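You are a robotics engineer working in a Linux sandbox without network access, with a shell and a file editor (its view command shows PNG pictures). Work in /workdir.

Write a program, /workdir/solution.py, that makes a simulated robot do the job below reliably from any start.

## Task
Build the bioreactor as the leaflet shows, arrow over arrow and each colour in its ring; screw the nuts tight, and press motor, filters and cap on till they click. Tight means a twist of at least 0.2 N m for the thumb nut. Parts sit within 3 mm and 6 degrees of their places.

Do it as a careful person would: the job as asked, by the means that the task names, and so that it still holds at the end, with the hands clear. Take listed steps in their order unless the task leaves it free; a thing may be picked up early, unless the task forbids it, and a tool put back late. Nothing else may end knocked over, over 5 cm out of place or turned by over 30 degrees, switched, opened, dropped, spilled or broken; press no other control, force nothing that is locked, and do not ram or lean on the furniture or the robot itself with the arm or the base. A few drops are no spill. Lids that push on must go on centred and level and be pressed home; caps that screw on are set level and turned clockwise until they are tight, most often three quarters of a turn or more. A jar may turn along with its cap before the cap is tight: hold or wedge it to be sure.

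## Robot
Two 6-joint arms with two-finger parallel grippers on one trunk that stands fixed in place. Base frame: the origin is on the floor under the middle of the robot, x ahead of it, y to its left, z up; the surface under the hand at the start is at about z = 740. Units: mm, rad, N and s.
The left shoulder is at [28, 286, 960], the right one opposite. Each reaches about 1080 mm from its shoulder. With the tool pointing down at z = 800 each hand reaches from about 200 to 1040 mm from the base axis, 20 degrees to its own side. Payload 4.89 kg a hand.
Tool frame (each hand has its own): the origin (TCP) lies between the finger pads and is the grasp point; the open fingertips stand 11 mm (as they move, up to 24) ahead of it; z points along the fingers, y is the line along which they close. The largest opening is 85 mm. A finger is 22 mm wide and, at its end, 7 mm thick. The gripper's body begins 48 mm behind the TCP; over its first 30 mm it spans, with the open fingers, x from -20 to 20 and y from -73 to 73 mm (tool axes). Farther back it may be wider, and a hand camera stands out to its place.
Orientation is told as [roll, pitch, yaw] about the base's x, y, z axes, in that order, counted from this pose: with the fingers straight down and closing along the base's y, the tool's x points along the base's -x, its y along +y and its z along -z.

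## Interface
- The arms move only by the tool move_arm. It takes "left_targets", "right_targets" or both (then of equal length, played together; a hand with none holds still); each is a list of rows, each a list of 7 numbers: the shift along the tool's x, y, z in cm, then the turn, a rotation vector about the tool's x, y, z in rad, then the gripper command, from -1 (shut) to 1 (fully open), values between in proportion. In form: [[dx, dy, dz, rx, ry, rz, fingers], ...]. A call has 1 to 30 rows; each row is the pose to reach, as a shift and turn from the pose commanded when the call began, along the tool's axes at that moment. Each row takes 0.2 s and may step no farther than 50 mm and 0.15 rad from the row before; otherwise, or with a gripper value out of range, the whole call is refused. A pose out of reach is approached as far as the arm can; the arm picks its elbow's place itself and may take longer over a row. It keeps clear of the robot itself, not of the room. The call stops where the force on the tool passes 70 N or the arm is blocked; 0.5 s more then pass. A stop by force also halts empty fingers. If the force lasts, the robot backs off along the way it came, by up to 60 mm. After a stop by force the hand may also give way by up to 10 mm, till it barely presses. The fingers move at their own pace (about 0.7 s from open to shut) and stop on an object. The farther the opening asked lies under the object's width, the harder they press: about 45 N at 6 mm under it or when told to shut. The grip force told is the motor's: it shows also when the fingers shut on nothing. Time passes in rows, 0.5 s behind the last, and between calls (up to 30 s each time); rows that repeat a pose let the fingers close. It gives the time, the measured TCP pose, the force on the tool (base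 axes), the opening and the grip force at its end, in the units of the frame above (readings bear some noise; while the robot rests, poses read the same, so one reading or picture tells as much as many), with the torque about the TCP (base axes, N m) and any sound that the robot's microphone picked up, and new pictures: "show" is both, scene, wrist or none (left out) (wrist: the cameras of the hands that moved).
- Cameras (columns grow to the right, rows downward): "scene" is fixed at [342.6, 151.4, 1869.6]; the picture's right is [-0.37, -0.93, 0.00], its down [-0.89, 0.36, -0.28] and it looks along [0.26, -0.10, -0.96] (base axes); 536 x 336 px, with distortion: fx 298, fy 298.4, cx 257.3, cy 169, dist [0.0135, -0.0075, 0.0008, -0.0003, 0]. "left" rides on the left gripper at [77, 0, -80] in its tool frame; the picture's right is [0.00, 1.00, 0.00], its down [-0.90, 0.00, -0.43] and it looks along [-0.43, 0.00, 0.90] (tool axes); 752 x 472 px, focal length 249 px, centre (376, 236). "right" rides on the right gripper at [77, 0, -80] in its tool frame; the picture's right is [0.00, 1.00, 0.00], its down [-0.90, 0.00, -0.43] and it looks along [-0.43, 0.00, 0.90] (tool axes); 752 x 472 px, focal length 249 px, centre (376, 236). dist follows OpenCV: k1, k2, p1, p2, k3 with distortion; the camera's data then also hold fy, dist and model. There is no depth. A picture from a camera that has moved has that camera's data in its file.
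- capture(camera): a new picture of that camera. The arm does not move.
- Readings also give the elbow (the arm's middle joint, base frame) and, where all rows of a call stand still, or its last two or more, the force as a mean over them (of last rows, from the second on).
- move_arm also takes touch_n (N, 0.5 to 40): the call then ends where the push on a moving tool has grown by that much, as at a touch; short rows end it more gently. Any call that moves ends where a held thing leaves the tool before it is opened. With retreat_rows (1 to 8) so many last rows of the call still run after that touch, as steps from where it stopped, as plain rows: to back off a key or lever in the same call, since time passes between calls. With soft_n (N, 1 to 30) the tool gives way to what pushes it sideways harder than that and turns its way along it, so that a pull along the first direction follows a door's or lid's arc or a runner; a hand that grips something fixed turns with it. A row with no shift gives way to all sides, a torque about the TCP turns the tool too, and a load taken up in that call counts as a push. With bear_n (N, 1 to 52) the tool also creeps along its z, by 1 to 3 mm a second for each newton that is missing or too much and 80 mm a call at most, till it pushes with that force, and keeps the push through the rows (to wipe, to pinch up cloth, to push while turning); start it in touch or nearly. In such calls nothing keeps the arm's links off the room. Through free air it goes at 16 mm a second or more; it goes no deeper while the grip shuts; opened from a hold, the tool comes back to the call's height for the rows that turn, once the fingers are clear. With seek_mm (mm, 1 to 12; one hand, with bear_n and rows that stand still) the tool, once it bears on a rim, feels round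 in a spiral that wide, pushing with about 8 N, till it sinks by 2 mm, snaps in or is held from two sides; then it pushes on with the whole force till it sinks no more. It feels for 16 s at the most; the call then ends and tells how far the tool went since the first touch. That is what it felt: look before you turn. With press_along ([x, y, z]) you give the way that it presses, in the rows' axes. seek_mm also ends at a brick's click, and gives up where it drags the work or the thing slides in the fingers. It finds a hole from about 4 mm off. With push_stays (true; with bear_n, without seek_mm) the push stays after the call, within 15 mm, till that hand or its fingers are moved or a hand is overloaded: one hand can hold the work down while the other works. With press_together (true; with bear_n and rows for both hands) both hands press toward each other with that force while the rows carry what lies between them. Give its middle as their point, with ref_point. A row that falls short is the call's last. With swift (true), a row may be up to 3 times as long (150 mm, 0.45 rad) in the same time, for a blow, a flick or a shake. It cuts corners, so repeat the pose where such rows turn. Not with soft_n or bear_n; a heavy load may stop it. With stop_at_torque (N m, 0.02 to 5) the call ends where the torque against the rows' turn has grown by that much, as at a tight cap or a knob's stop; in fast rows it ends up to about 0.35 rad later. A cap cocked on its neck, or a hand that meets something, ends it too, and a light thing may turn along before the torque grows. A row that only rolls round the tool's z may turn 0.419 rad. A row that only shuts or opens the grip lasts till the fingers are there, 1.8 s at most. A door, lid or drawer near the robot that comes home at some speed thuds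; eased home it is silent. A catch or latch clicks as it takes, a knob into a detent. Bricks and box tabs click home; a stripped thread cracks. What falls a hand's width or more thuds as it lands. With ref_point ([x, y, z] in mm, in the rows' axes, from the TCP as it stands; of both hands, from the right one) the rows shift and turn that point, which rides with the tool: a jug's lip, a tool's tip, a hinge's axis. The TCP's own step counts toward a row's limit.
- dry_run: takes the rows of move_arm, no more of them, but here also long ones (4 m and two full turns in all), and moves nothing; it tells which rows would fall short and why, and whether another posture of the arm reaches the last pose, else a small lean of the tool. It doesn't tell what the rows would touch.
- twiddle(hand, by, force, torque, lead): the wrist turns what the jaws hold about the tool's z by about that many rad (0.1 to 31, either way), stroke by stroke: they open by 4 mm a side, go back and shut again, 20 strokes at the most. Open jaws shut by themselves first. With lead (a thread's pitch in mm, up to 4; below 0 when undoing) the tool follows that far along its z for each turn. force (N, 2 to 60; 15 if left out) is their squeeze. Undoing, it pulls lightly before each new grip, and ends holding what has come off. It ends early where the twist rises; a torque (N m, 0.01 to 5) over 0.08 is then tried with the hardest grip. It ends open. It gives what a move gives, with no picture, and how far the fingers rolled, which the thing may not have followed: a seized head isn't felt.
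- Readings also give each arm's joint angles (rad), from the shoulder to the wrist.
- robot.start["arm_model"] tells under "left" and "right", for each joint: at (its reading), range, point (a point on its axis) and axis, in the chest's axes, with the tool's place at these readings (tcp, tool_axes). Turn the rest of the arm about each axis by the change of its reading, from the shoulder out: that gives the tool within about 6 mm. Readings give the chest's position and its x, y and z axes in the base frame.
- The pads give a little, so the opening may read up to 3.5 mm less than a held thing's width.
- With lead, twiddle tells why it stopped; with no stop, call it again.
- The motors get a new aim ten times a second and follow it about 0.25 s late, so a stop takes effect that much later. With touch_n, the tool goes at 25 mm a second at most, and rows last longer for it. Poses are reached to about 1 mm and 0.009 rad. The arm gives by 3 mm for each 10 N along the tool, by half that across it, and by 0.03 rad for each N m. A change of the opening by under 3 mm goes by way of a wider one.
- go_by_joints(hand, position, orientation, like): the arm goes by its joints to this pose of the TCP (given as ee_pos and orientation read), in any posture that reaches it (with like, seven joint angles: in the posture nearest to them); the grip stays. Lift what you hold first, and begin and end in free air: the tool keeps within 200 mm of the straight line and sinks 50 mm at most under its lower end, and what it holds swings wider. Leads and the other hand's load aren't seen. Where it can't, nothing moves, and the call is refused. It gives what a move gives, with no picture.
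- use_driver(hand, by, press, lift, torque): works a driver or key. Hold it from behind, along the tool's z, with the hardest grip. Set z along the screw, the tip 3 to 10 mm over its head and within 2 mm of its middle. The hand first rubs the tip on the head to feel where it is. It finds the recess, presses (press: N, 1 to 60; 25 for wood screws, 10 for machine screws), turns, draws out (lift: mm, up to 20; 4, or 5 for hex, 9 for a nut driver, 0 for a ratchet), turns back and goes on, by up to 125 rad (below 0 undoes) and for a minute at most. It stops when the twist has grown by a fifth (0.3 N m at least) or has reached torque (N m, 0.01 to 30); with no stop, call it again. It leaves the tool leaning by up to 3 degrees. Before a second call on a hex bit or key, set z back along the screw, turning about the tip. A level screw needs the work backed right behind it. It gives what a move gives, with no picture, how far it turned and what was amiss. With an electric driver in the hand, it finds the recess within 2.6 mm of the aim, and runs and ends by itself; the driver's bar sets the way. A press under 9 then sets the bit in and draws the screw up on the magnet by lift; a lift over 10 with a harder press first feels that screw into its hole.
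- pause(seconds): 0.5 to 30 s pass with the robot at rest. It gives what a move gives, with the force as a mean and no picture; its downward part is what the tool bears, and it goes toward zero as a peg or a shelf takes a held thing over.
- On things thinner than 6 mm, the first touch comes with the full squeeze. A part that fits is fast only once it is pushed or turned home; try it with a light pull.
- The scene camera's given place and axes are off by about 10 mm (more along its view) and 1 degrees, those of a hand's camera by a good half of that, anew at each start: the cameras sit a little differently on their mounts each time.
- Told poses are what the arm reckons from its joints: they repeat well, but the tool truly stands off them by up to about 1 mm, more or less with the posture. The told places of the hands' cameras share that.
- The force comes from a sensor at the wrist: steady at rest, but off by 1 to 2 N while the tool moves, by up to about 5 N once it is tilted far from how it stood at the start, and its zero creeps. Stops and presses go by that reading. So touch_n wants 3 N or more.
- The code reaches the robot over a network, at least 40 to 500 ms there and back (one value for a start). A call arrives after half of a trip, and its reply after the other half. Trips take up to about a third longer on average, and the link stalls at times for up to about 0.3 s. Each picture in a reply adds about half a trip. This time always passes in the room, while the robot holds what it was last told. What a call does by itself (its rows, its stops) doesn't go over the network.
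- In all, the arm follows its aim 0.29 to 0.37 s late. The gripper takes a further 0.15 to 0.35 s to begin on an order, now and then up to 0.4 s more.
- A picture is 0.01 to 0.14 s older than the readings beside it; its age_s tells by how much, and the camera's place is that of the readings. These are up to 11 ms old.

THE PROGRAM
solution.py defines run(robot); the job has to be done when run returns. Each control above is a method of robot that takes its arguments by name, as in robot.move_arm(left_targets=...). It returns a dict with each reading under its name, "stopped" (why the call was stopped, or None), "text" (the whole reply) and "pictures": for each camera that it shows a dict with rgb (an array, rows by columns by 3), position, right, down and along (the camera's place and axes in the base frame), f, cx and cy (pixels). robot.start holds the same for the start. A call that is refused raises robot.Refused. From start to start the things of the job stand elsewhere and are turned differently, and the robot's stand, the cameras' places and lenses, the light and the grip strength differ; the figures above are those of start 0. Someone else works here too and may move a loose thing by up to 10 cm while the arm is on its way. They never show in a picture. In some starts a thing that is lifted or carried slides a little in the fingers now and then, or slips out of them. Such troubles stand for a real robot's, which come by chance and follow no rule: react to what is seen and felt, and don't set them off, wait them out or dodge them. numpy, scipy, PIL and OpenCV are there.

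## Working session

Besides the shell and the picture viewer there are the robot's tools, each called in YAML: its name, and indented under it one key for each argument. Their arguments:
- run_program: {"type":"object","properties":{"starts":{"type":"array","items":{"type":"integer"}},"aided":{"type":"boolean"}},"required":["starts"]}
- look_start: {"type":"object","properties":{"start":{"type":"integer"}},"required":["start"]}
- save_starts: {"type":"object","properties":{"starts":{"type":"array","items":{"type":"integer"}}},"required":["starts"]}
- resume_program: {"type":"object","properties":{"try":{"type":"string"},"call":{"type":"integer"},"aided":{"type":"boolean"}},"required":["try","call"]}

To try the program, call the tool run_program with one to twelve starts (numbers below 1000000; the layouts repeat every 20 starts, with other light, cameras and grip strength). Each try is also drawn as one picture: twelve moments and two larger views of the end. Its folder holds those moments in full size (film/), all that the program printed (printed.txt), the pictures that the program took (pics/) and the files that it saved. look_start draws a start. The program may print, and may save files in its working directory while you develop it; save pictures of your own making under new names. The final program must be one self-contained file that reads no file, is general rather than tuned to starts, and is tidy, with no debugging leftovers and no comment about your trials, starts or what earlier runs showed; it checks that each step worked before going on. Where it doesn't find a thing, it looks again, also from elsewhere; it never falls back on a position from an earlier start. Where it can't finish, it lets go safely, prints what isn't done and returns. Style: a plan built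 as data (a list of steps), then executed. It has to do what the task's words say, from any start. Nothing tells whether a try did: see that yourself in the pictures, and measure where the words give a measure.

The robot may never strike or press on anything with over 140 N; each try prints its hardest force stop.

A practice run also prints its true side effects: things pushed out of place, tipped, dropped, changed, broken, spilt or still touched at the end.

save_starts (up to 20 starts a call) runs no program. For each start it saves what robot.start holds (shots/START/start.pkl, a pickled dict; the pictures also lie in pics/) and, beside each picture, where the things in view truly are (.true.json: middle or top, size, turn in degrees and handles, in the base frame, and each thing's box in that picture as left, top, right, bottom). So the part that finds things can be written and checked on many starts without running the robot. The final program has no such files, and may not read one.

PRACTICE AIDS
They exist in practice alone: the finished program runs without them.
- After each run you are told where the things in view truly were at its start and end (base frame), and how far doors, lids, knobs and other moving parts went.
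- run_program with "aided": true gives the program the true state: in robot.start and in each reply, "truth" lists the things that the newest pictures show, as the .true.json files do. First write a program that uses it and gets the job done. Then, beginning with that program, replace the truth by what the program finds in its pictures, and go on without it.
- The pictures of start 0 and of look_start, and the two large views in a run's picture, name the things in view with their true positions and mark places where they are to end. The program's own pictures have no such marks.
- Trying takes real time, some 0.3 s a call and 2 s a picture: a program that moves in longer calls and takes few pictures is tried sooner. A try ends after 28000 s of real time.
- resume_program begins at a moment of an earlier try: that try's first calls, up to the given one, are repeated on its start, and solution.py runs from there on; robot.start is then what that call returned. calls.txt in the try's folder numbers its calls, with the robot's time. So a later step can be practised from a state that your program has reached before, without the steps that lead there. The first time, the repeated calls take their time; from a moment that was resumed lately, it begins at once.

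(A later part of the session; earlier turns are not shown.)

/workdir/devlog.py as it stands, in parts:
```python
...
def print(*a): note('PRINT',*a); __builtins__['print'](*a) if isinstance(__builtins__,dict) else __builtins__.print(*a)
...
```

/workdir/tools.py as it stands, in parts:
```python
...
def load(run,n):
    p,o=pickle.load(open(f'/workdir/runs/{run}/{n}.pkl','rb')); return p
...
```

```bash
cd /workdir; grep -n -B14 -A2 "tightened" runs/018_start20/calls.log | cut -c1-330 | head -150
```

```text
363-   >> stance nut 3 right 2.1 pitch 0
364-#218 r show=wrist n=21 [0,-0.02,3.26,0,0,-2.4,-0.18] -> t=610.3 p=[745.2,-76.3,920.3] o=[0.0,0.002,0.035] F=[0.2,0.4,0.5] T=[-0.07,0.0,0.0] w=35.2 g=0.2
365-   >>   refit head plate 0.69 954 [-0.03 -0.13 -0.  ] -0.0016
366-#219 r touch_n=5 n=5 [-0.01,-0.01,2.23,0,0,0,-0.18] -> t=612.1 p=[745.4,-75.9,897.6] o=[0.0,0.002,0.044] F=[0.1,0.0,0.6] T=[-0.02,0.02,0.0] w=35.2 g=0.0
367-#220 r  n=1 [0,0,0,0,0,0,-1.0] -> t=613.6 p=[745.3,-76.7,898.0] o=[-0.002,0.002,0.044] F=[0.1,-2.3,1.1] T=[-0.13,0.05,0.0] w=26.9 g=22.1
368-#221 r stop_at_torque=0.3 bear_n=3 press_along=[0. 0. 1.] n=22 [0,0,0,0,0,2.6,-1.0] -> t=618.8 p=[743.6,-77.3,897.1] o=[0.0,-0.005,-2.555] F=[-5.6,-2.9,1.4] T=[-0.1,0.13,0.03] w=26.9 g=21.5
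369-#222 r  n=1 [0,0,0,0,0,0,-0.18] -> t=620.5 p=[743.5,-77.3,897.1] o=[0.0,-0.005,-2.557] F=[0.2,-0.1,-0.3] T=[0.0,0.02,-0.01] w=34.7 g=0.1
370-#223 r  n=16 [0,0,-0.09,0,0,-5.7,-0.18] -> t=624.5 p=[745.5,-76.3,897.9] o=[-0.004,0.003,-3.14] F=[0.1,-0.4,0.3] T=[0.03,0.0,-0.01] w=34.7 g=0.0
371-#224 r  n=1 [0,0,0,0,0,0,-1.0] -> t=626.0 p=[745.3,-76.8,898.0] o=[-0.002,0.004,3.141] F=[-0.2,-2.5,0.7] T=[-0.06,-0.03,-0.02] w=26.9 g=21.5
372-#225 r stop_at_torque=0.32 bear_n=3 press_along=[0. 0. 1.] n=29 [0,0,0,0,0,3.48,-1.0] -> t=633.8 p=[745.6,-77.2,897.1] o=[-0.006,-0.004,-0.328] F=[-0.1,-2.4,3.0] T=[-0.12,-0.12,0.24] w=26.5 g=21.4
373-#226 r  n=1 [0,0,0,0,0,0,-0.18] -> t=635.6 p=[745.6,-77.3,897.1] o=[-0.006,-0.004,-0.33] F=[-0.5,0.3,0.7] T=[-0.07,-0.1,-0.03] w=35.6 g=0.1
374-#227 r  n=10 [0,0,-0.09,0,0,-3.5,-0.18] -> t=638.5 p=[745.3,-76.1,897.1] o=[0.002,-0.002,-3.117] F=[-0.1,0.1,0.2] T=[-0.05,-0.02,-0.01] w=35.6 g=0.1
375-#228 r  n=1 [0,0,0,0,0,0,-1.0] -> t=640.1 p=[745.2,-76.8,897.3] o=[0.003,-0.002,-3.117] F=[-0.6,-2.1,-0.1] T=[-0.16,-0.11,-0.02] w=26.9 g=21.8
376-#229 r stop_at_torque=0.32 bear_n=3 press_along=[0. 0. 1.] n=29 [0,0,0,0,0,3.48,-1.0] -> t=644.4 p=[744.5,-77.0,895.5] o=[0.0,0.0,1.956] F=[-0.1,0.4,0.5] T=[-0.1,0.02,-0.08] w=26.5 g=22.0 STOP=stopped in row 12 (right hand): the torque grew by the amount asked
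377:   >>   tightened nut 3 3.8083210313598284 True
378-#230 r  n=1 [0,0,0,0,0,0,-0.24] -> t=646.3 p=[744.5,-77.0,895.5] o=[0.0,0.0,1.958] F=[-0.2,0.4,0.7] T=[-0.07,-0.04,0.0] w=32.9 g=0.1
379-#231 r show=wrist n=6 [0,0,-5.5,0,0,0,-0.24] -> t=648.2 p=[744.1,-76.7,950.7] o=[0.0,0.0,1.958] F=[-0.3,0.3,0.7] T=[-0.06,-0.07,-0.03] w=32.9 g=0.0
380-   >> stance nut 2 right 2.1 pitch 0
381-#232 r show=wrist n=17 [-2.03,11.5,3.07,0,0,1.57,-0.18] -> t=655.9 p=[630.0,-101.8,919.7] o=[-0.002,-0.003,0.389] F=[-0.5,0.3,0.6] T=[-0.06,-0.08,0.01] w=34.7 g=0.1
382-   >>   refit head plate 0.62 327 [-0.12  0.25 -0.  ] 0.0031
383-#233 r touch_n=5 n=5 [-0.01,0.05,2.17,0,0,0,-0.18] -> t=657.6 p=[630.3,-101.7,898.6] o=[-0.002,0.005,0.389] F=[-0.2,0.3,0.7] T=[-0.06,-0.04,-0.01] w=34.7 g=0.0
384-#234 r  n=1 [0,0,0,0,0,0,-1.0] -> t=659.1 p=[630.3,-101.3,897.8] o=[-0.002,0.005,0.388] F=[-0.6,0.2,0.9] T=[-0.03,-0.13,-0.01] w=26.5 g=21.6
385-#235 r stop_at_torque=0.31 bear_n=3 press_along=[0. 0. 1.] n=25 [0,0,0,0,0,3.0,-1.0] -> t=665.0 p=[628.5,-102.3,897.1] o=[0.0,-0.011,-2.609] F=[-4.8,-2.9,2.0] T=[-0.02,0.12,0.02] w=26.0 g=21.9
386-#236 r  n=1 [0,0,0,0,0,0,-0.18] -> t=666.7 p=[628.5,-102.3,897.1] o=[0.0,-0.011,-2.609] F=[-0.1,0.0,0.7] T=[-0.01,-0.03,-0.01] w=35.6 g=0.1
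387-#237 r  n=16 [0,0,-0.09,0,0,-5.8,-0.18] -> t=670.9 p=[630.9,-101.4,897.8] o=[0.002,0.0,-3.088] F=[0.3,0.5,0.5] T=[-0.08,0.03,-0.02] w=35.6 g=0.1
388-#238 r  n=1 [0,0,0,0,0,0,-1.0] -> t=672.3 p=[630.3,-101.7,898.1] o=[0.004,-0.002,-3.091] F=[-1.9,-1.9,1.2] T=[-0.09,0.07,-0.01] w=26.0 g=21.4
389-#239 r stop_at_torque=0.31 bear_n=3 press_along=[0. 0. 1.] n=29 [0,0,0,0,0,3.48,-1.0] -> t=680.6 p=[629.9,-101.3,896.8] o=[0.005,0.004,0.789] F=[0.4,0.9,0.5] T=[0.0,0.06,-0.21] w=26.0 g=22.0 STOP=stopped in row 22 (right hand): the torque grew by the amount asked
390:   >>   tightened nut 2 5.398123809310566 True
391-#240 r  n=1 [0,0,0,0,0,0,-0.25] -> t=682.3 p=[629.9,-101.3,896.9] o=[0.005,0.004,0.799] F=[-0.1,0.1,0.5] T=[-0.02,-0.02,0.0] w=32.4 g=0.1
392-#241 r show=wrist n=6 [0.02,0.03,-5.5,0,0,0,-0.25] -> t=684.1 p=[629.5,-101.6,952.1] o=[0.005,0.004,0.799] F=[-0.6,0.3,0.1] T=[-0.06,-0.11,-0.02] w=32.4 g=0.1
393-   >> stance nut 1 right 2.3 pitch 0
394-#242 r show=wrist n=10 [-11.23,6.19,3.2,0,-0.01,0.58,-0.18] -> t=690.3 p=[663.6,22.2,919.6] o=[-0.003,0.0,0.213] F=[-0.2,0.3,0.9] T=[-0.07,-0.03,-0.01] w=35.6 g=0.0
395-   >>   refit head plate 0.61 699 [-0.16 -0.28 -0.  ] -0.0047
396-#243 r touch_n=5 n=5 [0.02,-0.02,2.16,0,0,0,-0.18] -> t=692.1 p=[663.4,22.3,898.1] o=[0.005,0.002,0.213] F=[-0.4,0.5,0.9] T=[-0.1,-0.07,0.0] w=35.6 g=0.1
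397-#244 r  n=1 [0,0,0,0,0,0,-1.0] -> t=693.8 p=[663.7,21.5,898.3] o=[0.004,0.002,0.213] F=[0.5,-1.9,1.4] T=[-0.17,-0.03,-0.01] w=26.9 g=21.9
398-#245 r stop_at_torque=0.31 bear_n=3 press_along=[0. 0. 1.] n=23 [0,0,0,0,0,2.7,-1.0] -> t=699.2 p=[661.9,20.8,897.5] o=[-0.002,-0.005,-2.491] F=[-5.2,-5.3,2.5] T=[-0.17,0.08,0.03] w=26.9 g=21.9
399-#246 r  n=1 [0,0,0,0,0,0,-0.18] -> t=700.9 p=[661.9,20.7,897.5] o=[-0.002,-0.005,-2.491] F=[-0.1,0.2,0.9] T=[-0.05,-0.02,0.01] w=34.7 g=0.1
400-#247 r  n=16 [0,0,-0.05,0,0,-5.8,-0.18] -> t=704.9 p=[663.7,22.3,897.8] o=[-0.002,0.005,-2.97] F=[-0.3,0.5,0.7] T=[-0.1,-0.05,-0.01] w=35.2 g=0.0
401-#248 r  n=1 [0,0,0,0,0,0,-1.0] -> t=706.4 p=[663.7,21.5,897.8] o=[0.002,-0.003,-2.972] F=[0.0,-2.0,0.6] T=[-0.14,-0.01,-0.01] w=26.9 g=21.5
402-#249 r stop_at_torque=0.31 bear_n=3 press_along=[0. 0. 1.] n=29 [0,0,0,0,0,3.48,-1.0] -> t=715.0 p=[663.6,22.2,896.8] o=[0.002,-0.005,0.686] F=[0.2,0.6,1.0] T=[-0.09,0.0,-0.15] w=26.5 g=21.7 STOP=stopped in row 23 (right hand): the torque grew by the amount asked
403:   >>   tightened nut 1 5.330048766468186 True
404-#250 r  n=1 [0,0,0,0,0,0,-0.24] -> t=716.2 p=[663.6,22.2,896.8] o=[0.002,-0.005,0.688] F=[-0.2,0.3,0.0] T=[-0.07,-0.03,0.0] w=32.4 g=0.2
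405-#251 r show=wrist n=6 [-0.03,0.01,-5.5,0,0,0,-0.24] -> t=718.1 p=[663.5,22.1,951.9] o=[0.002,-0.005,0.688] F=[0.0,-0.5,0.6] T=[0.05,-0.02,-0.02] w=32.4 g=0.0
406-   >> stance nut 3 right 2.1 pitch 0
407-#252 r show=wrist n=10 [-0.01,-12.8,3.17,0,0,0.65,-0.18] -> t=723.0 p=[745.1,-76.6,919.5] o=[-0.003,-0.003,0.042] F=[-0.4,0.1,0.9] T=[-0.03,-0.06,0.01] w=35.6 g=0.1
408-   >>   refit head plate 0.68 956 [ 0.07  0.26 -0.  ] 0.0003
409-#253 r touch_n=5 n=5 [0.01,0.04,2.15,0,0,0,-0.18] -> t=724.8 p=[745.2,-76.3,898.4] o=[0.005,0.0,0.033] F=[-0.1,0.3,0.9] T=[-0.07,-0.03,0.0] w=35.6 g=0.0
410-#254 r  n=1 [0,0,0,0,0,0,-1.0] -> t=726.6 p=[745.0,-77.1,898.6] o=[0.005,0.0,0.033] F=[0.3,-1.4,0.8] T=[-0.01,-0.01,-0.01] w=26.5 g=21.9
411-#255 r stop_at_torque=0.31 bear_n=3 press_along=[0. 0. 1.] n=22 [0,0,0,0,0,2.6,-1.0] -> t=727.9 p=[745.2,-77.1,898.3] o=[-0.003,0.003,-0.126] F=[0.1,0.2,0.9] T=[-0.18,0.07,-0.06] w=26.5 g=21.9 STOP=stopped in row 3 (right hand): the torque grew by the amount asked
412:   >>   tightened nut 3 0.16096632661383592 True
413-#256 r  n=1 [0,0,0,0,0,0,-0.24] -> t=729.6 p=[745.2,-77.1,898.3] o=[0.0,-0.005,-0.124] F=[0.0,0.2,0.7] T=[-0.05,-0.01,0.0] w=32.4 g=0.1
414-#257 r show=wrist n=6 [-0.03,0,-5.5,0,0,0,-0.24] -> t=731.4 p=[745.4,-76.8,953.5] o=[0.0,-0.005,-0.124] F=[-0.4,-0.2,-0.2] T=[0.01,-0.07,-0.01] w=32.4 g=0.1
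415-   >> stance nut 2 right 2.1 pitch 0
416-#258 r show=wrist n=9 [11.2,-3.84,3.29,0,0,-0.51,-0.18] -> t=737.0 p=[629.9,-101.5,920.5] o=[0.0,0.004,0.386] F=[-0.2,0.3,1.3] T=[-0.07,-0.04,0.0] w=35.6 g=0.1
417-   >>   refit head plate 0.58 328 [-0.16 -0.27 -0.  ] -0.0017
418-#259 r touch_n=5 n=5 [0.02,0.04,2.25,0,0,0,-0.18] -> t=738.8 p=[629.7,-101.4,897.8] o=[0.0,0.004,0.386] F=[-0.8,0.2,0.3] T=[-0.04,-0.14,0.0] w=35.6 g=0.1
419-#260 r  n=1 [0,0,0,0,0,0,-1.0] -> t=740.2 p=[629.7,-101.4,897.9] o=[0.0,0.004,0.386] F=[0.1,-0.3,0.7] T=[-0.04,-0.02,-0.01] w=26.9 g=21.7
420-#261 r stop_at_torque=0.31 bear_n=3 press_along=[0. 0. 1.] n=25 [0,0,0,0,0,3.0,-1.0] -> t=741.8 p=[630.0,-101.6,897.5] o=[-0.003,0.0,0.07] F=[-0.3,0.0,1.1] T=[0.0,0.05,-0.07] w=26.5 g=21.6 STOP=stopped in row 4 (right hand): the torque grew by the amount asked
421:   >>   tightened nut 2 0.31654107692606276 True
422-#262 r  n=1 [0,0,0,0,0,0,-0.24] -> t=743.0 p=[630.1,-101.6,897.5] o=[-0.003,0.0,0.071] F=[0.3,0.0,-0.1] T=[-0.02,0.05,-0.01] w=32.9 g=0.1
423-#263 r show=wrist n=6 [0,-0.02,-5.5,0,0,0,-0.24] -> t=744.9 p=[630.0,-101.8,952.6] o=[-0.003,0.0,0.071] F=[0.2,0.4,0.4] T=[-0.09,0.01,-0.02] w=32.9 g=0.1
```

```bash
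cd /workdir; grep -n "^class \|^def \|^    def " solution.py | sed -n 1,220p; sed -n 1790,1829p solution.py; cat mk.py
```

```text
23:def shift(x=0.0, y=0.0, z=0.0):
29:def turn(x=0.0, y=0.0, z=0.0):
35:def inverse(pose):
39:def carry(pose, points):
43:def rotvec(pose):
47:def heading(pose):
51:def lean(pose):
55:def wrap(angle):
59:def unit(v):
63:def polar(r, degrees):
67:def first(entry):
71:def ramp(value, low, high):
75:def nudged(pose, step):
82:def slab(origin, rays, low, high):
87:class Body:
90:    def __init__(self, name, solids, pose=None):
100:    def at(self, pose):
104:    def place(self):
108:    def middle(self):
111:    def hides(self, eye, points, grow):
137:    def gap(self, points):
149:    def skin(self, spacing):
162:    def outline(self, eye, spacing):
185:def circle(r, z, x, y, spacing):
190:def segment(a, b, spacing):
209:def bottle(colour):
214:def probe(colour, r):
218:def pipe(colour, length):
223:def air_filter(colour):
229:def on_leaflet(y, up):
233:def frame_lines(y0, y1, up0, up1):
271:def part_skin(name):
279:def spot(colour, inner, outer, z, x=0.0, y=0.0):
284:def seat_depth(name):
313:def fingertip(width):
318:def gripper(width, pose=None):
346:class Camera:
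349:    def __init__(self, picture, tool):
356:class View:
359:    def __init__(self, picture, camera, hand):
366:    def pose(self):
370:    def eye(self):
373:    def pixels(self, points):
378:    def inside(self, uv, margin=5):
381:    def shows(self, points, others=(), grow=1.5):
390:    def table_pixels(self):
397:    def smooth(self):
402:    def grain(self):
409:    def open_pixels(self, bodies, cell):
421:    def free(self):
424:    def likeness(self, colour):
446:def sample(image, uv):
451:def visible_edges(body, view, others):
469:def contrast(view, uv, normal, offsets):
481:def match_edges(body, view, others, reach):
499:def misfit(match):
504:def fit(bodies, views, others=(), freedom=FLAT, reaches=(4, 2.5, 1.5), pivot=None, calibrate=False):
548:def prepare_camera(views):
569:class Mosaic:
572:    def __init__(self, views, ignored=(), area=WORKSPACE, cell=2.5):
578:    def slice(self, colour, z):
595:    def response(self, mark):
601:    def candidates(self, marks, yaws=(0.0,), count=6):
622:def solid_skin(solid):
626:def colour_support(body, views, others, colours=TINTS):
643:def edge_support(body, views, others):
650:def tinted(name):
654:def heart(name):
660:def aspects(name):
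676:def resemblance(name, places, axes, view):
688:def tumbled(name, seed, views, count=5):
711:class Scene:
714:    def __init__(self):
718:    def __getitem__(self, name):
721:    def add(self, body, views):
724:    def but(self, *names):
727:    def open_places(self, name, count=3):
739:    def trust(self, body, views):
745:    def impossible(self, body, slack):
751:    def best(self, name, poses, views, freedom, enough=0.66, slack=4):
764:    def find_standing(self, name, mosaic, lifts=(0,)):
775:    def alike(self, colour):
783:    def seeds(self, name, views):
798:    def find_fallen(self, name, seed, views):
808:def nearest_views(point, views, count=6, others=()):
822:def tool_pose(place, yaw=0.0, pitch=0.0):
828:def hand_skin(width):
832:class Trouble(Exception):
839:class Hand:
842:    def __init__(self, robot, name):
855:    def reading(self, key):
859:    def pose(self):
865:    def width(self):
869:    def clicked(self):
872:    def posture(self, tool):
891:    def gaps(self, tool, width, bodies, load=None):
904:    def glide(self, start, goal):
920:    def path(self, goals, step):
931:    def send(self, rows, show="none", **options):
946:    def play(self, poses, show="none", **options):
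960:    def move(self, *goals, step=45, **options):
963:    def twist(self, angle, pace, about, rise=0.0, **options):
977:    def press(self, force, rows=1, **options):
981:    def wiggle(self, force, reach):
990:    def grip(self, opening, **options):
994:    def view(self):
1003:class Grip(namedtuple("Grip", "z width depth side roll flats", defaults=(0.0, 0.0, 36))):
1008:    def span(self):
1017:def port_step(part, grip):
1066:def raised(pose, by):
1070:def lowest(body):
1074:def levelled(pose):
1079:def grasp_pose(grip, pitch, side=1):
1086:def off_ground(tool, grip, bodies):
1096:def purchase(body, grip, grasp):
1109:def clamped(held, grip, grasp):
1116:def lift_height(body):
1120:def downward(tool):
1124:def stance_cost(hand, tool, width, lift, bodies):
1144:def grasp_choices(body, grip, pitch, bodies):
1160:def plan_transfer(hands, body, goal, step, bodies):
1182:def plan_stance(hands, nut, grip, bodies):
1195:def spare_grips(step):
1203:def endwise_ways(hands, body, step, places, bodies):
1215:def plan_relay(hands, body, goal, step, stands, places, bodies):
1217:    def ways(start, rest):
1241:def plan_laying(hand, places, bodies):
1255:def within_reach(hand, tool, reserve=3):
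1265:def plan_route(hand, goal, bodies, reserve=3):
1318:class Builder:
1321:    def __init__(self, robot):
1328:    def park(self, hand):
1333:    def travel(self, hand, goal, **options):
1338:    def go(self, hand, goal, **options):
1352:    def tour(self, variant=0):
1363:    def calibrate(self, views):
1372:    def survey(self):
1398:    def confirm(self, views):
1408:    def locate(self, names, views):
1430:    def inspect(self, point):
1442:    def search(self, name, views):
1461:    def sort_filters(self, views):
1472:    def goal(self, step):
1475:    def rack_hole(self, name):
1478:    def move_assembly(self, change, but=None):
1483:    def refit(self, body, view, freedom):
1492:    def track(self, base, view, follow=True):
1506:    def pick(self, step, way):
1534:    def look_at_load(self, hand, grip, view):
1548:    def aim(self, hand, step, seat):
1555:    def lower(self, hand, tool, entry, beyond=5, aside=(0, 0, 0)):
1571:    def thread(self, hand, tool, entry, beyond=5):
1585:    def insert(self, hand, step, seat):
1607:    def click(self, hand, step):
1614:    def release(self, hand, grip):
1621:    def put_down(self, hand, grip, pose):
1637:    def approach(self, step):
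1651:    def wind(self, way, step, angle, opening, pace, torque, **options):
1698:    def screw(self, step):
1706:    def draw_up(self, step):
1715:    def tighten(self):
1725:    def seated(self, step):
1732:    def relay(self, step):
1742:    def check(self, step, seat, view):
1752:    def mount(self, step):
1772:    def do(self, step):
1783:    def let_go(self, hand, grip):
1796:    def attempt(self, step):
1816:def run(robot):
            if hand.load:
                height, hand.load = lowest(hand.load.at(hand.pose @ hand.load.pose)) - TABLE, None
                hand.move(raised(hand.pose, -height), step=4, touch_n=5)
        if hand.pose[2, 3] < TABLE + 280 or hand.opening == 0:
            self.release(hand, grip)

    def attempt(self, step):
        """Does a step; after any trouble lets go, looks at everything anew and tries again, in time in another way."""
        for hand in self.hands:
            hand.mishaps = []
        for attempt in range(ATTEMPTS):
            try:
                if attempt or not self.scene.bodies:
                    self.survey()
                self.do(step)
                return True
            except Trouble as trouble:
                print(f"{step.part}: {trouble}")
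                for hand in self.hands:
                    hand.mishaps = hand.mishaps[-3:] + [hand.goal]
                    self.let_go(hand, step.grip)
                if step.part not in self.built:
                    self.scene.bodies.pop(step.part, None)
        return False


def run(robot):
    builder, steps = Builder(robot), list(PLAN)
    try:
        while steps and builder.attempt(steps[0]):
            steps.pop(0)
        for hand in builder.hands:
            builder.park(hand)
    except Trouble as trouble:
        print(trouble)
    if steps:
        print("Not done:", ", ".join(f"{step.action} {step.part}" for step in steps))
    else:
        print("The bioreactor is built.")
"""mk.py [until[N]=PART] [skip[N]=a,b] [drop[N]=a@0.3,b] [wall=S] [resume=RUN:CALL] [extra=file]  -> development solution.py"""
import sys,glob,pickle,base64,numpy as np
a=dict(x.split('=',1) for x in sys.argv[1:])
s=''.join(open(f).read() for f in sorted(glob.glob('/workdir/src/*.py')))
state=None; n0=0
if 'resume' in a:
    run,n=a['resume'].split(':'); n0=int(n)
    st=pickle.load(open(f'/workdir/runs/{run}/state_{int(a.get("state",n0)):04d}.pkl','rb'))
    s0=pickle.load(open('/workdir/shots/0/start.pkl','rb'))
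    def plain(x):
        if isinstance(x,np.ndarray): return x.tolist()
        if isinstance(x,dict): return {k:plain(v) for k,v in x.items()}
        if isinstance(x,(list,tuple)): return [plain(v) for v in x]
        return x
    st['start']={'arm_model':s0['arm_model'],'chest position':s0['chest position'],'pictures':{c:{k:v for k,v in p.items() if k!='rgb'} for c,p in s0['pictures'].items()}}
    state=base64.b64encode(pickle.dumps(plain(st))).decode()
key=lambda n: tuple(round(v) for v in pickle.load(open(f'/workdir/shots/{n}/start.pkl','rb'))['left_ee_pos'][:2]) if n else None
tab=lambda w,f: {key(k[len(w):]):f(v) for k,v in a.items() if k.startswith(w)}
s+=f"\n_SKIP={tab('skip',lambda v:v.split(','))}\n_DROP={tab('drop',lambda v:v.split(','))}\n_UNTILS={tab('until',str)}\n_WALL={int(a.get('wall',4500))}\n_GOON={'goon' in a}\nATTEMPTS={a.get('attempts','ATTEMPTS')}\n"
if 'extra' in a: s+='\n'+open(a['extra']).read()
s+=f"\n_STATE={state!r}\n_N0={n0}\n_UNTIL={a.get('until')!r}\n_RESURVEY={'resurvey' in a or (state is not None and st['part']=='survey')}\n"+open('/workdir/devlog.py').read()
open('/workdir/solution.py','w').write(s)
compile(s,'solution.py','exec')
```

```bash
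cd /workdir; sed -n '/^class Hand/,/^def \|^class [A-GI-Z]/p' solution.py | head -260; grep -n "^PLAN" -A45 solution.py
```

```text
class Hand:
    """One arm: what it can reach, and its moves."""

    def __init__(self, robot, name):
        self.robot, self.name = robot, name
        self.side = 1 if name == "left" else -1
        self.shoulder = np.array(robot.start["chest position"]) + robot.start["arm_model"][name]["point"][0]
        self.parking = tool_pose((440, 560 * self.side, 1060), 0.17 * self.side)
        self.neighbour = np.array([400, -540 * self.side])  # the middle of the other hand and wrist while they wait
        self.reply = robot.start
        self.camera = Camera(robot.start["pictures"][name], self.pose)
        self.opening = OPEN
        self.load, self.load_width = None, 0.0
        self.heard = ""
        self.goal, self.mishaps = self.pose, []  # where it last went, and where the step at hand last had trouble

    def reading(self, key):
        return np.array(self.reply[f"{self.name}_{key}"], float)

    @property
    def pose(self):
        pose = shift(*self.reading("ee_pos"))
        pose[:3, :3] = Rotation.from_euler("xyz", self.reading("orientation")).as_matrix()
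        return pose @ DOWN

    @property
    def width(self):
        return float(self.reading("gripper_width"))

    @property
    def clicked(self):
        return "snap" in self.heard or "click" in self.heard

    def posture(self, tool):
        """For a tool pose: the reach to spare, the arm's bearing, the wrist's roll, and points along the arm."""
        wrist = tool[:3, 3] - WRIST_TO_TCP * tool[:3, 2] - self.shoulder
        bearing = np.arctan2(wrist[1], wrist[0]) + self.side * np.arcsin(min(1, 134 / np.hypot(*wrist[:2])))
        ahead = np.array([np.cos(bearing), np.sin(bearing), 0])
        across = np.array([-ahead[1], ahead[0], 0])
        link = unit(np.cross(tool[:3, 2], across))
        knuckle = wrist - WRIST_LINK * link
        end = knuckle + 127 * self.side * across
        span = np.hypot(end @ ahead, end[2])
        bend = np.arccos(np.clip((span ** 2 + UPPER_ARM ** 2 - FOREARM ** 2) / (2 * UPPER_ARM * span), -1, 1))
        rise = np.arctan2(end[2], end @ ahead) + bend
        elbow = UPPER_ARM * (np.cos(rise) * ahead + np.sin(rise) * UP)
        roll = np.arctan2(np.cross(link, tool[:3, 0]) @ tool[:3, 2], -link @ tool[:3, 0])
        joints = self.shoulder + [wrist, (wrist + knuckle) / 2, knuckle, (knuckle + end) / 2,
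                                  *np.linspace(end, elbow, 7)]
        apart = np.linalg.norm(np.vstack([joints[:, :2], tool[:2, 3]]) - self.neighbour, axis=1).min()
        return Posture(min(816 - span, span - 190, 100 * (3.0 - abs(roll)), apart - 280), bearing, roll, joints)

    def gaps(self, tool, width, bodies, load=None):
        """How far the hand, its arm and its load stay from each of the bodies, and last from the table."""
        skin, joints, gaps = carry(tool, hand_skin(round(width))), self.posture(tool).joints, []
        above_table = min(skin[:, 2].min(), joints[:, 2].min() - 70) - TABLE
        if load:
            skin = np.vstack([skin, carry(tool @ load.pose, part_skin(load.name))])
        for body in bodies:
            own = carry(inverse(body.pose), skin)
            near = np.all((own > body.low - 30) & (own < body.high + 30), 1)
            by_arm = body.gap(joints).min() - 56 if joints[:, 2].min() < body.middle[2] + body.radius + 86 else 30
            gaps.append(min(30, by_arm, body.gap(skin[near]).min() if near.any() else 30))
        return np.array(gaps + [above_table + 4])

    def glide(self, start, goal):
        """A function that gives the poses from start (0) to goal (1), rolling the way that the wrist allows."""
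        ends = []
        for tool in (start, goal):
            frame = tool @ DOWN
            yaw = np.arctan2(frame[1, 0] - frame[0, 1], frame[0, 0] + frame[1, 1])
            posture = self.posture(tool)
            guess = posture.bearing + posture.roll
            ends.append(np.r_[tool[:3, 3], guess + wrap(yaw - guess), rotvec(turn(z=-yaw) @ frame)])

        def between(share):
            v = ends[0] + share * (ends[1] - ends[0])
            return shift(*v[:3]) @ turn(z=v[3]) @ turn(*v[4:]) @ DOWN
        change = ends[1] - ends[0]
        return between, np.linalg.norm(change[:3]), abs(change[3]) + np.linalg.norm(change[4:])

    def path(self, goals, step):
        """Row poses through the goals; long legs start and end gently."""
        poses = [self.pose]
        for goal in goals:
            between, length, angle = self.glide(poses[-1], goal)
            n = int(np.ceil(max(length / step, angle / 0.14, 1e-3)))
            if length > 0.5 or angle > 0.02 or goal is goals[-1]:
                paces = np.r_[0.35, np.ones(n - 1), 0.45, 0.2] if length > 30 and step > 10 else np.ones(n)
                poses += [between(share) for share in np.cumsum(paces) / paces.sum()]
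        return poses[1:]

    def send(self, rows, show="none", **options):
        """One call with these shifts (mm) and turns. Gives the reason for a stop, or None."""
        rows = np.c_[np.array(rows) * [0.1, 0.1, 0.1, 1, 1, 1], np.full(len(rows), 2 * self.opening / OPEN - 1)]
        try:
            self.reply = self.robot.move_arm(**{self.name + "_targets": rows.tolist()}, show=show, **options)
        except self.robot.Refused as refusal:
            raise Trouble(f"a move was refused: {refusal}") from None
        self.heard += str(self.reply.get("heard") or "")
        stop = self.reply["stopped"]
        gone = self.width < 2 or "left the tool" in (stop or "")
        if self.load and (gone or self.width < self.load_width - 3):
            name, self.load, self.load_width = self.load.name, None if gone else self.load, self.width
            raise Trouble(f"the {name} slipped")
        return stop

    def play(self, poses, show="none", **options):
        """Runs the row poses, in as many calls as they take. Gives the reason for a stop, or None."""
        origin, stop = self.pose, None
        while poses and not stop:
            rows = []
            for pose in poses[:30]:
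                relative = inverse(origin) @ pose
                rows.append([*relative[:3, 3], *rotvec(relative)])
                if np.linalg.norm(rows[-1][3:]) > 2.7:
                    break
            origin, poses = poses[len(rows) - 1], poses[len(rows):]
            stop = self.send(rows, "none" if poses else show, **options)
        return stop

    def move(self, *goals, step=45, **options):
        return self.play(self.path(goals, step), **options)

    def twist(self, angle, pace, about, rise=0.0, **options):
        """Turns clockwise about the upright through a point, by pace a row, having first risen by some mm."""
        own = inverse(self.pose)
        axis = own[:3, :3] @ -UP
        if axis[2] > 0.999:
            axis = UP
        else:
            pace, options["ref_point"] = min(pace, 0.14), carry(own, about).tolist()
        if "bear_n" in options:
            options["press_along"] = axis.tolist()
        count = min(int(np.ceil(abs(angle) / pace)), 29)
        turns = np.sign(angle) * np.minimum(pace * np.arange(rise == 0, count + 1), abs(angle))
        return self.send([[*(-rise * axis), *(a * axis)] for a in turns], **options)

    def press(self, force, rows=1, **options):
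        """Bears straight down with this force."""
        return self.send([np.zeros(6)] * rows, bear_n=force, press_along=(-self.pose[2, :3]).tolist(), **options)

    def wiggle(self, force, reach):
        """Bears down lightly while the tool circles and swivels, by a little more each row."""
        k = np.arange(30)
        size = np.minimum((k + 4) / 20, 1) * (k < 28)
        down = -self.pose[2, :3]
        shifts = reach * np.c_[np.cos(0.8 * k), np.sin(0.8 * k), 0 * k] @ self.pose[:3, :3]
        rows = size[:, None] * np.c_[shifts, np.outer(reach / 80 * np.sin(0.47 * k), down)]
        return self.send(rows, bear_n=force, press_along=down.tolist())

    def grip(self, opening, **options):
        self.opening = float(np.clip(opening, 0, OPEN))
        return self.play([self.pose], **options)

    def view(self):
        """The picture that came with the last move, or else a new one."""
        if self.name not in (self.reply.get("pictures") or {}):
            self.play([self.pose], show="wrist")
        return View(self.reply["pictures"][self.name], self.camera, gripper(self.width, self.pose))


# ----------------------------------------------------------------------------- the plan

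class Grip(namedtuple("Grip", "z width depth side roll flats", defaults=(0.0, 0.0, 36))):
1024:PLAN = [
1025-    *[Step("set", f"{c} bottle", "stand", (*RINGS[c], DECK), 14, Grip(66, 24.5, 5.5))
1026-      for c in ("yellow", "green", "blue")],
1027-    Step("set", "vessel", "stand", (0, 0, DECK), 18, Grip(87.4, 11.5, 30, side=56.6, roll=0.25)),
1028-    Step("set", "gasket", "vessel", (0, 0, 81), 9, Grip(10.5, 15, 4, side=54.5)),
1029-    Step("set", "head plate", "stand", (0, 0, 117), 20, Grip(19, 43, 5.5, flats=12)),
1030-    *[Step(action, nut, "head plate", (*xy, 14), 6, NUT_GRIP)
1031-      for nut, xy in zip(NUTS, STUDS) for action in ("set", "screw")],
1032-    Step("tighten", "nuts", grip=NUT_GRIP),
1033-    Step("set", "stirrer", "head plate", (0, 0, -72), 97, Grip(110, 30, 7.5)),
1034-    port_step("temperature probe", Grip(101, 16, 8)),
1035-    port_step("oxygen probe", Grip(101, 16, 8)),
1036-    port_step("acidity probe", Grip(101, 16, 8)),
1037-    port_step("sampling pipe", Grip(84, 16, 7)),
1038-    port_step("sparger", Grip(96, 16, 7)),
1039-    port_step("condenser", Grip(55, 20, 8)),
1040-    Step("click", "motor", "stirrer", (0, 0, 118), 10, Grip(37, 32, 9)),
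1041-    Step("click", "cap", "sampling pipe", (0, 0, 91), 10, Grip(17.5, 15, 3.5)),
1042-    Step("click", "air filter", "sparger", (0, 0, 103), 10, Grip(24.5, 6, 2.5)),
1043-    Step("click", "exhaust filter", "condenser", (0, 0, 64), 10, Grip(24.5, 6, 2.5)),
1044-]
1045-STEPS = {step.part: step for step in PLAN if step.action in ("set", "click")}
1046-STEEPEST = dict(set=60, click=24, relay=180)  # degrees between the fingers and the part's axis
1047-
1048-# Tool poses (x, y, z, yaw in degrees) from which the whole table is seen.
1049-SURVEY = dict(left=[(760, 420, 1060, -20), (770, 170, 1060, -90), (520, 150, 1040, 0),
1050-                    (600, 300, 1040, 90), (520, 480, 1040, 10)],
1051-              right=[(520, -170, 1040, 0), (780, -190, 1060, 80), (850, -380, 1030, 150),
1052-                     (790, -430, 1040, 0), (620, -280, 1040, -90), (520, -480, 1040, -15)])
1053-
1054-
1055-# ----------------------------------------------------------------------------- choosing grasps and ways
1056-
1057-PICK_MARGIN, STROKE_MARGIN, RELEASE_MARGIN = 12.0, 8.0, 6.0
1058-FLIGHT = TABLE + 140
1059-ALIKE = np.array([[0.7, 0.7, 0.7, z] for z in (60, 60, 200, 1)])  # how much two tool poses may differ and count as one
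1060-GROUNDS = ("rack", "stand", "strip", "head plate")
1061-Transfer = namedtuple("Transfer", "cost hand grasp pick place")
1062-PITCHES = sorted([6, 18, *range(-180, 181, 12)], key=abs)
1063-SPINS = [turn(z=a) for a in np.radians(np.arange(0, 360, 10))]
1064-
1065-
1066-def raised(pose, by):
1067-    return shift(z=by) @ pose
1068-
1069-
```

```bash
cd /workdir; ls runs/025_start43/pics | head -8; ls runs/025_start43/pics | wc -l; cat runs/025_start43/pics/$(ls runs/025_start43/pics | grep json | sed -n 100p); echo; wc -l runs/025_start*/calls.txt; sed -n 1318,1405p solution.py; sed -n 1470,1505p solution.py; sed -n 1180,1194p solution.py; sed -n 1010,1023p solution.py; sed -n 711,726p solution.py; grep -n "^STUDS\|^NUT" solution.py
```

```text
000_left.json
000_left.png
000_right.json
000_right.png
000_scene.json
000_scene.png
002_right.json
002_right.png
270
{"position": [722.0, 58.5, 1041.2], "right": [0.3966, 0.918, 0.0098], "down": [0.8221, -0.36, 0.441], "along": [0.4084, -0.1668, -0.8975], "f": 248.9, "cx": 376.0, "cy": 236.0, "age_s": 0.019}
   481 runs/025_start43/calls.txt
   423 runs/025_start44/calls.txt
   428 runs/025_start51/calls.txt
   396 runs/025_start53/calls.txt
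   387 runs/025_start54/calls.txt
   409 runs/025_start55/calls.txt
   463 runs/025_start56/calls.txt
   794 runs/025_start57/calls.txt
   390 runs/025_start58/calls.txt
   391 runs/025_start59/calls.txt
   395 runs/025_start67/calls.txt
   388 runs/025_start70/calls.txt
  5345 total
class Builder:
    """Carries out the plan, step by step, and checks each step."""

    def __init__(self, robot):
        self.hands = [Hand(robot, "right"), Hand(robot, "left")]
        self.scene = Scene()
        self.built, self.origin = ["stand"], None

    # ---- getting about

    def park(self, hand):
        if np.linalg.norm((hand.pose - hand.parking)[:3, 3]) > 30:
            hand.opening = OPEN
            self.go(hand, hand.parking)

    def travel(self, hand, goal, **options):
        """Brings the hand to a pose by a clear way, with the other hand parked."""
        self.park(next(other for other in self.hands if other is not hand))
        self.go(hand, goal, **options)

    def go(self, hand, goal, **options):
        hand.goal = goal
        for reserve in (3, 40, 80):
            obstacles = self.scene.but(hand.load.name) if hand.load else self.scene.but()
            stop = hand.move(*plan_route(hand, goal, obstacles, reserve), goal, **options)
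            off = inverse(goal) @ hand.pose
            if stop:
                raise Trouble(f"the {hand.name} arm was stopped on its way: {stop}")
            if np.linalg.norm(off[:3, 3]) < 8 and np.linalg.norm(rotvec(off)) < 0.06:
                return
        raise Trouble(f"the {hand.name} arm fell short")

    # ---- looking

    def tour(self, variant=0):
        """Views of the whole table; each variant sees it from other places."""
        views = []
        for hand in self.hands:
            hand.opening = OPEN
            for x, y, z, yaw in SURVEY[hand.name]:
                goal = tool_pose((x + 35 * variant, y - 40 * hand.side * variant, z), np.radians(yaw - 25 * variant))
                self.travel(hand, within_reach(hand, goal), show="wrist")
                views.append(hand.view())
        return views

    def calibrate(self, views):
        """Finds how both cameras sit on the hands, from the fingers and from things that both of them see."""
        for hand in self.hands:
            prepare_camera([view for view in views if view.camera is hand.camera])
        mosaic = Mosaic(views)
        found = [self.scene.find_standing(name, mosaic) for name in LANDMARKS]
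        landmarks = [body for trust, body in found if trust > 0.3]
        fit(landmarks, views, landmarks, reaches=(6, 4, 3, 2, 1.5), calibrate=True)

    def survey(self):
        """Finds everything on the table, anew or for the first time; looks again from elsewhere for what is missing."""
        scene, views = self.scene, [hand.view() for hand in self.hands]
        stand = scene.bodies.get("stand")
        for variant in range(3):
            views += self.tour(variant)
            if variant == 0 and stand is None:
                self.calibrate(views)
            elif variant == 0:
                self.confirm(views)
            self.locate([name for name in SHAPES if name not in scene.bodies], views)
            for name in TUMBLERS:
                if name not in scene.bodies:
                    self.search(name, views)
            self.sort_filters(views)
            if all(name in scene.bodies for name in SHAPES if name != "strip"):
                break
        if "stand" not in scene.bodies:
            if stand:
                scene.bodies["stand"] = stand
            raise Trouble("the stand is nowhere to be seen")
        if stand:
            self.move_assembly(scene["stand"].pose @ inverse(stand.pose), but="stand")
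        else:
            scene.spread = np.percentile([body.place for body in scene.but("leaflet")], [0, 100], 0)

    def confirm(self, views):
        """Keeps the loose things that the views show where they were, and forgets the others."""
        scene = self.scene
        for body in scene.but(*self.built[1:]):
            freedom = FREE / 4 if lean(body.pose) > 0.1 else NEAR
            trust, found = scene.best(body.name, [body.pose], views, freedom, slack=np.inf)
            del scene.bodies[body.name]
            if trust > SURE:
                scene.witnesses.update(zip(names, [scene.witnesses[name] for name in names[::-1]]))

    def goal(self, step):
        return self.scene[step.base].pose @ shift(*step.seat)

    def rack_hole(self, name):
        return self.scene["rack"].pose @ shift(*RACK_HOLES[RACKED[name]], RACK_TOP - seat_depth(name))

    def move_assembly(self, change, but=None):
        for name in self.built:
            if name != but:
                self.scene[name].pose = change @ self.scene[name].pose

    def refit(self, body, view, freedom):
        """The body as a close view shows it, with its trust; a view that hides it tells nothing against it."""
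        body, others = body.at(body.pose), self.scene.but(body.name)
        tilted = lean(body.pose) > 0.1
        views = [view] + (self.scene.witnesses.get(body.name, []) if tilted else [])
        fit([body], views, others, FREE / 4 if tilted else freedom, (5, 3, 2, 1.5))
        trust, count = edge_support(body, [view], others)
        return body, trust if count > 12 else 1.0

    def track(self, base, view, follow=True):
        """Finds the assembly in a close view; follows it, and then the thing that the next part sits on."""
        scene = self.scene
        anchor = "head plate" if "head plate" in self.built else "stand"
        body, trust = self.refit(scene[anchor], view, CLOSE)
        if trust < 0.3:
            raise Trouble(f"the {anchor} is not where it was")
        if follow:
            self.move_assembly(body.pose @ inverse(scene[anchor].pose))
        if base != anchor:
            scene.bodies[base] = self.refit(scene[base], view, NEAR / 2)[0]

    # ---- taking a part



def plan_stance(hands, nut, grip, bodies):
    """The hand and the grasp that turn a nut best, upright if they can, and the tool pose in mid-stroke."""
    ways = []
    for pitch in np.radians([0, 12, 18, 24]):
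        grasp = grasp_pose(grip, pitch)
        for hand in hands:
            costs = [stance_cost(hand, nut @ spin @ grasp, grip.width + STROKE_MARGIN, 20, bodies) for spin in SPINS]
            costs = np.max([np.roll(costs, k) for k in range(-4, 5)], 0)
            tool = nut @ SPINS[costs.argmin()] @ grasp
            ways.append(Transfer(costs.min() + 30 * pitch, hand, grasp, tool, tool))
    return min((w for w in ways if np.isfinite(w.cost)), key=first, default=None)


        return self.width + 2 * self.depth * np.sin(self.roll)


Step = namedtuple("Step", "action part base seat entry grip", defaults=(None,) * 4)
NUT_GRIP = Grip(10.5, 27, 6)


def port_step(part, grip):
    depth = seat_depth(part)
    return Step("set", part, "head plate", (*PORTS[RACKED[part]], 12 - depth), depth, grip)


# A step: what is done; the part; what it sits on, and where in that thing's frame; how far above its seat it
# begins to engage; where it is gripped.
class Scene:
    """Where everything is believed to be."""

    def __init__(self):
        self.bodies, self.witnesses = {}, {}
        self.spread = None  # the corners of the area in which the parts first stood

    def __getitem__(self, name):
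        return self.bodies[name]

    def add(self, body, views):
        self.bodies[body.name], self.witnesses[body.name] = body, nearest_views(body.middle, views, 4)

    def but(self, *names):
        return [body for name, body in self.bodies.items() if name not in names]

199:STUDS = [polar(72, a) for a in (90, 215, 325)]
206:NUTS = ("nut 1", "nut 2", "nut 3")
1014:NUT_GRIP = Grip(10.5, 27, 6)
1298:NUT_SINK = 2.0  # how far the fingers hold a nut below where it first stands on its stud
```

```bash
cd /workdir; cat devlog.py; python3 - <<'E'
import pickle
s=pickle.load(open('shots/0/start.pkl','rb'))
print(s.keys())
E
ls shots/0 shots/0/pics; cat shots/0/pics/*scene.true.json | head -60
```

```text
# ---- development wrapper (not part of the final program)
import pickle as _pk, base64 as _b64, traceback as _tb, time as _time
class _Log:
    def __init__(s,r):
        s._r=r; s.start=r.start; s.Refused=r.Refused; s.n=_N0; s.f=open('calls.log','w'); s.p=open('replies.pkl','wb'); s.keep(None,None,r.start)
    def keep(s,name,k,o):
        o=dict(o); o['pictures']={c:{**p,'rgb':cv2.imencode('.png',p['rgb'])[1]} for c,p in (o.get('pictures') or {}).items()}
        _pk.dump((s.n,name,k,o),s.p); s.p.flush()
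    def __getattr__(s,name):
        fn=getattr(s._r,name)
        def call(**k):
            if _time.time()-_T0>_WALL: note('WATCHDOG'); raise SystemError('wall')
            o=fn(**k); s.n+=1; s.keep(name,k,o)
            h=k.get('hand') or k.get('camera') or ('left' if 'left_targets' in k else 'right')
            opt=' '.join(f'{a}={np.round(b,2) if isinstance(b,(list,float)) else b}' for a,b in k.items() if not a.endswith('_targets') and b!='none')
            rows=k.get(h+'_targets')
            line=f"#{s.n} {name if name!='move_arm' else ''}{h[0]} {opt}"
            if rows: line+=f" n={len(rows)} {[round(v,2) for v in rows[-1]]}".replace(', ',',').replace('-0.0,','0,').replace('0.0,','0,')
            if h+'_ee_pos' in o:
                line+=f" -> t={o['time']} p={o[h+'_ee_pos']} o={o[h+'_orientation']} F={o[h+'_force']} T={o[h+'_torque']} w={o[h+'_gripper_width']} g={o[h+'_grip_force']}".replace(', ',',')
                ex=[l for l in o['text'].split('\n') if l and not l.startswith(('left_','right_','time','chest','left joints','right joints','pictures','stopped'))]
                if o['stopped']: line+=f" STOP={o['stopped'].split(';')[0]}"
                if ex: line+=f" {ex}"
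            s.f.write(line+'\n'); s.f.flush()
            return o
        return call
def print(*a): note('PRINT',*a); __builtins__['print'](*a) if isinstance(__builtins__,dict) else __builtins__.print(*a)
def note(*a):
    _LOG.f.write('   >> '+' '.join(str(x) for x in a)+'\n'); _LOG.f.flush()
def _save(self,part):
    st=dict(n=_LOG.n,part=part,poses={k:b.pose for k,b in self.scene.bodies.items()},built=list(self.built),spread=self.scene.spread,cams={h.name:(h.camera.mount,h.camera.grey,h.opening) for h in self.hands})
    _pk.dump(st,open(f'state_{_LOG.n:04d}.pkl','wb')); note('STATE',_LOG.n,part,'cpu',round(_time.process_time()),'wall',round(_time.time()-_T0))
_survey=Builder.survey
def _survey2(self):
    if self.scene.bodies: _save(self,'survey')
    return _survey(self)
Builder.survey=_survey2
_do=Builder.do
def _do2(self,step):
    if any(w in step.part or w==step.action for w in _SKIP.get(_KEY,_SKIP.get(None,()))): return
    if step.part in self.built and step.action!='screw': return
    _save(self,step.part)
    if step.part==_UNTIL or step.part==_UNTILS.get(_KEY): raise SystemError('until')
    return _do(self,step)
Builder.do=_do2
_attempt=Builder.attempt
def _attempt2(self,step):
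    if not _GOON: return _attempt(self,step)
    if step.base and step.base not in self.built and self.scene.bodies: return True
    if not _attempt(self,step): print('DEV GAVE UP',step.part)
    return True
Builder.attempt=_attempt2
_insert=Builder.insert
_DROPPED=set()
def _insert2(self,hand,step,seat):
    for w in _DROP.get(_KEY,_DROP.get(None,())):
        w,_,share=w.partition('@')
        if w in step.part and step.part not in _DROPPED:
            _DROPPED.add(step.part)
            tool=raised(self.scene[step.base].pose@seat@inverse(hand.load.pose),step.entry+16)
            self.park(next(o for o in self.hands if o is not hand))
            poses=hand.path([*plan_route(hand,tool,self.scene.but(step.part)),tool],45)
            k=max(1,int(len(poses)*float(share or 0.3))); note('DEV DROP',step.part,k,len(poses))
            hand.play(poses[:k]); hand.load=None; hand.grip(hand.width+14); hand.grip(0)
            raise Trouble(f'the {step.part} was dropped for practice')
    return _insert(self,hand,step,seat)
Builder.insert=_insert2
_init=Builder.__init__
def _init2(self,robot):
    if _STATE:
        st=_pk.loads(_b64.b64decode(_STATE)); robot.start={**st['start'],**{k:v for k,v in robot.start.items() if k!='pictures'},'pictures':st['start']['pictures']}
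    _init(self,robot); globals()['_B']=self
    if _STATE:
        self.scene.bodies={k:Body(k,SHAPES[k],np.array(p)) for k,p in st['poses'].items()}; self.built=st['built']; self.scene.spread=np.array(st['spread'])
        for h in self.hands:
            m,g,h.opening=st['cams'][h.name]; h.camera.mount=np.array(m); h.camera.grey=np.array(g,np.float32); h.reply={**h.reply,'pictures':{}}
        if _RESURVEY: self.survey()
Builder.__init__=_init2
_run=run
def run(robot):
    global _LOG,_T0,_KEY
    _KEY=tuple(round(v) for v in robot.start['left_ee_pos'][:2])
    _T0=_time.time()
    np.set_printoptions(precision=3,suppress=True,linewidth=170)
    _LOG=_Log(robot)
    try: _run(_LOG)
    except SystemError: pass
    except Exception: note(_tb.format_exc()); print(_tb.format_exc()[-600:])
    note('END wall',round(_time.time()-_T0))
dict_keys(['stopped', 'text', 'time', 'left_ee_pos', 'left_orientation', 'left_force', 'left_torque', 'left_gripper_width', 'left_grip_force', 'left_joint angles', 'left_elbow', 'right_ee_pos', 'right_orientation', 'right_force', 'right_torque', 'right_gripper_width', 'right_grip_force', 'right_joint angles', 'right_elbow', 'chest position', 'chest axes', 'pictures', 'arm_model'])
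shots/0:
pics
start.pkl

shots/0/pics:
000_left.json
000_left.png
000_left.true.json
000_right.json
000_right.png
000_right.true.json
000_scene.json
000_scene.png
000_scene.true.json
{"time_s": 0.0, "things": [{"name": "bioreactor stand", "centre": [707.0, -42.0, 809.0], "size": [250.0, 180.0, 137.0], "yaw": 12.0, "tilt": 0, "foot_top_z": [740.0, 877.0], "box": [227, 116, 298, 189]}, {"name": "base bottle", "centre": [532.0, -232.0, 776.0], "size": [33.0, 33.0, 73.0], "yaw": 20.0, "tilt": 0, "foot_top_z": [740.0, 813.0], "box": [319, 166, 330, 178]}, {"name": "antifoam bottle", "centre": [661.0, -438.0, 776.0], "size": [33.0, 33.0, 73.0], "yaw": 104.0, "tilt": 0, "foot_top_z": [740.0, 813.0], "box": [350, 118, 363, 132]}, {"name": "glucose bottle", "centre": [696.0, -542.0, 776.0], "size": [33.0, 33.0, 73.0], "yaw": 49.0, "tilt": 0, "foot_top_z": [740.0, 813.0], "box": [368, 102, 382, 116]}, {"name": "culture vessel", "centre": [558.0, 380.0, 785.0], "size": [124.0, 124.0, 90.0], "yaw": 147.0, "tilt": 0, "foot_top_z": [740.0, 830.0]}, {"name": "vessel gasket", "centre": [582.0, 165.0, 746.0], "size": [124.0, 124.0, 12.0], "yaw": -102.0, "tilt": 0, "foot_top_z": [740.0, 752.0], "box": [229, 191, 241, 214]}, {"name": "head plate", "centre": [759.0, 352.0, 753.0], "size": [168.0, 168.0, 25.0], "yaw": -86.0, "tilt": 0, "foot_top_z": [740.0, 765.0], "box": [142, 155, 186, 197]}, {"name": "acidity probe", "centre": [760.0, -240.0, 827.0], "size": [16.0, 16.0, 119.0], "yaw": -89.0, "tilt": 0, "foot_top_z": [768.0, 887.0], "box": [303, 107, 309, 114]}, {"name": "oxygen probe", "centre": [761.0, -290.0, 827.0], "size": [16.0, 16.0, 119.0], "yaw": -89.0, "tilt": 0, "foot_top_z": [768.0, 887.0], "box": [315, 102, 321, 110]}, {"name": "temperature probe", "centre": [762.0, -340.0, 827.0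], "size": [16.0, 16.0, 119.0], "yaw": -89.0, "tilt": 0, "foot_top_z": [768.0, 887.0], "box": [326, 97, 333, 106]}, {"name": "gas sparger", "centre": [763.0, -390.0, 820.0], "size": [16.0, 16.0, 113.0], "yaw": -89.0, "tilt": 0, "foot_top_z": [764.0, 877.0], "box": [338, 95, 344, 101]}, {"name": "sampling pipe", "centre": [811.0, -389.0, 826.0], "size": [16.0, 16.0, 101.0], "yaw": -89.0, "tilt": 0, "foot_top_z": [776.0, 877.0], "box": [332, 85, 338, 91]}, {"name": "exhaust condenser", "centre": [810.0, -334.0, 869.0], "size": [20.0, 20.0, 75.0], "yaw": -89.0, "tilt": 0, "foot_top_z": [832.0, 907.0], "box": [320, 85, 327, 96]}, {"name": "stirrer shaft", "centre": [498.0, -301.0, 804.0], "size": [41.0, 41.0, 128.0], "yaw": 167.0, "tilt": 0, "foot_top_z": [740.0, 868.0], "box": [338, 163, 355, 179]}, {"name": "thumb nut", "centre": [473.0, 236.0, 748.0], "size": [27.0, 27.0, 16.0], "yaw": 176.0, "tilt": 0, "foot_top_z": [740.0, 756.0]}, {"name": "thumb nut", "centre": [488.0, -86.0, 748.0], "size": [27.0, 27.0, 16.0], "yaw": -98.0, "tilt": 0, "foot_top_z": [740.0, 756.0], "box": [291, 193, 298, 201]}]}
```

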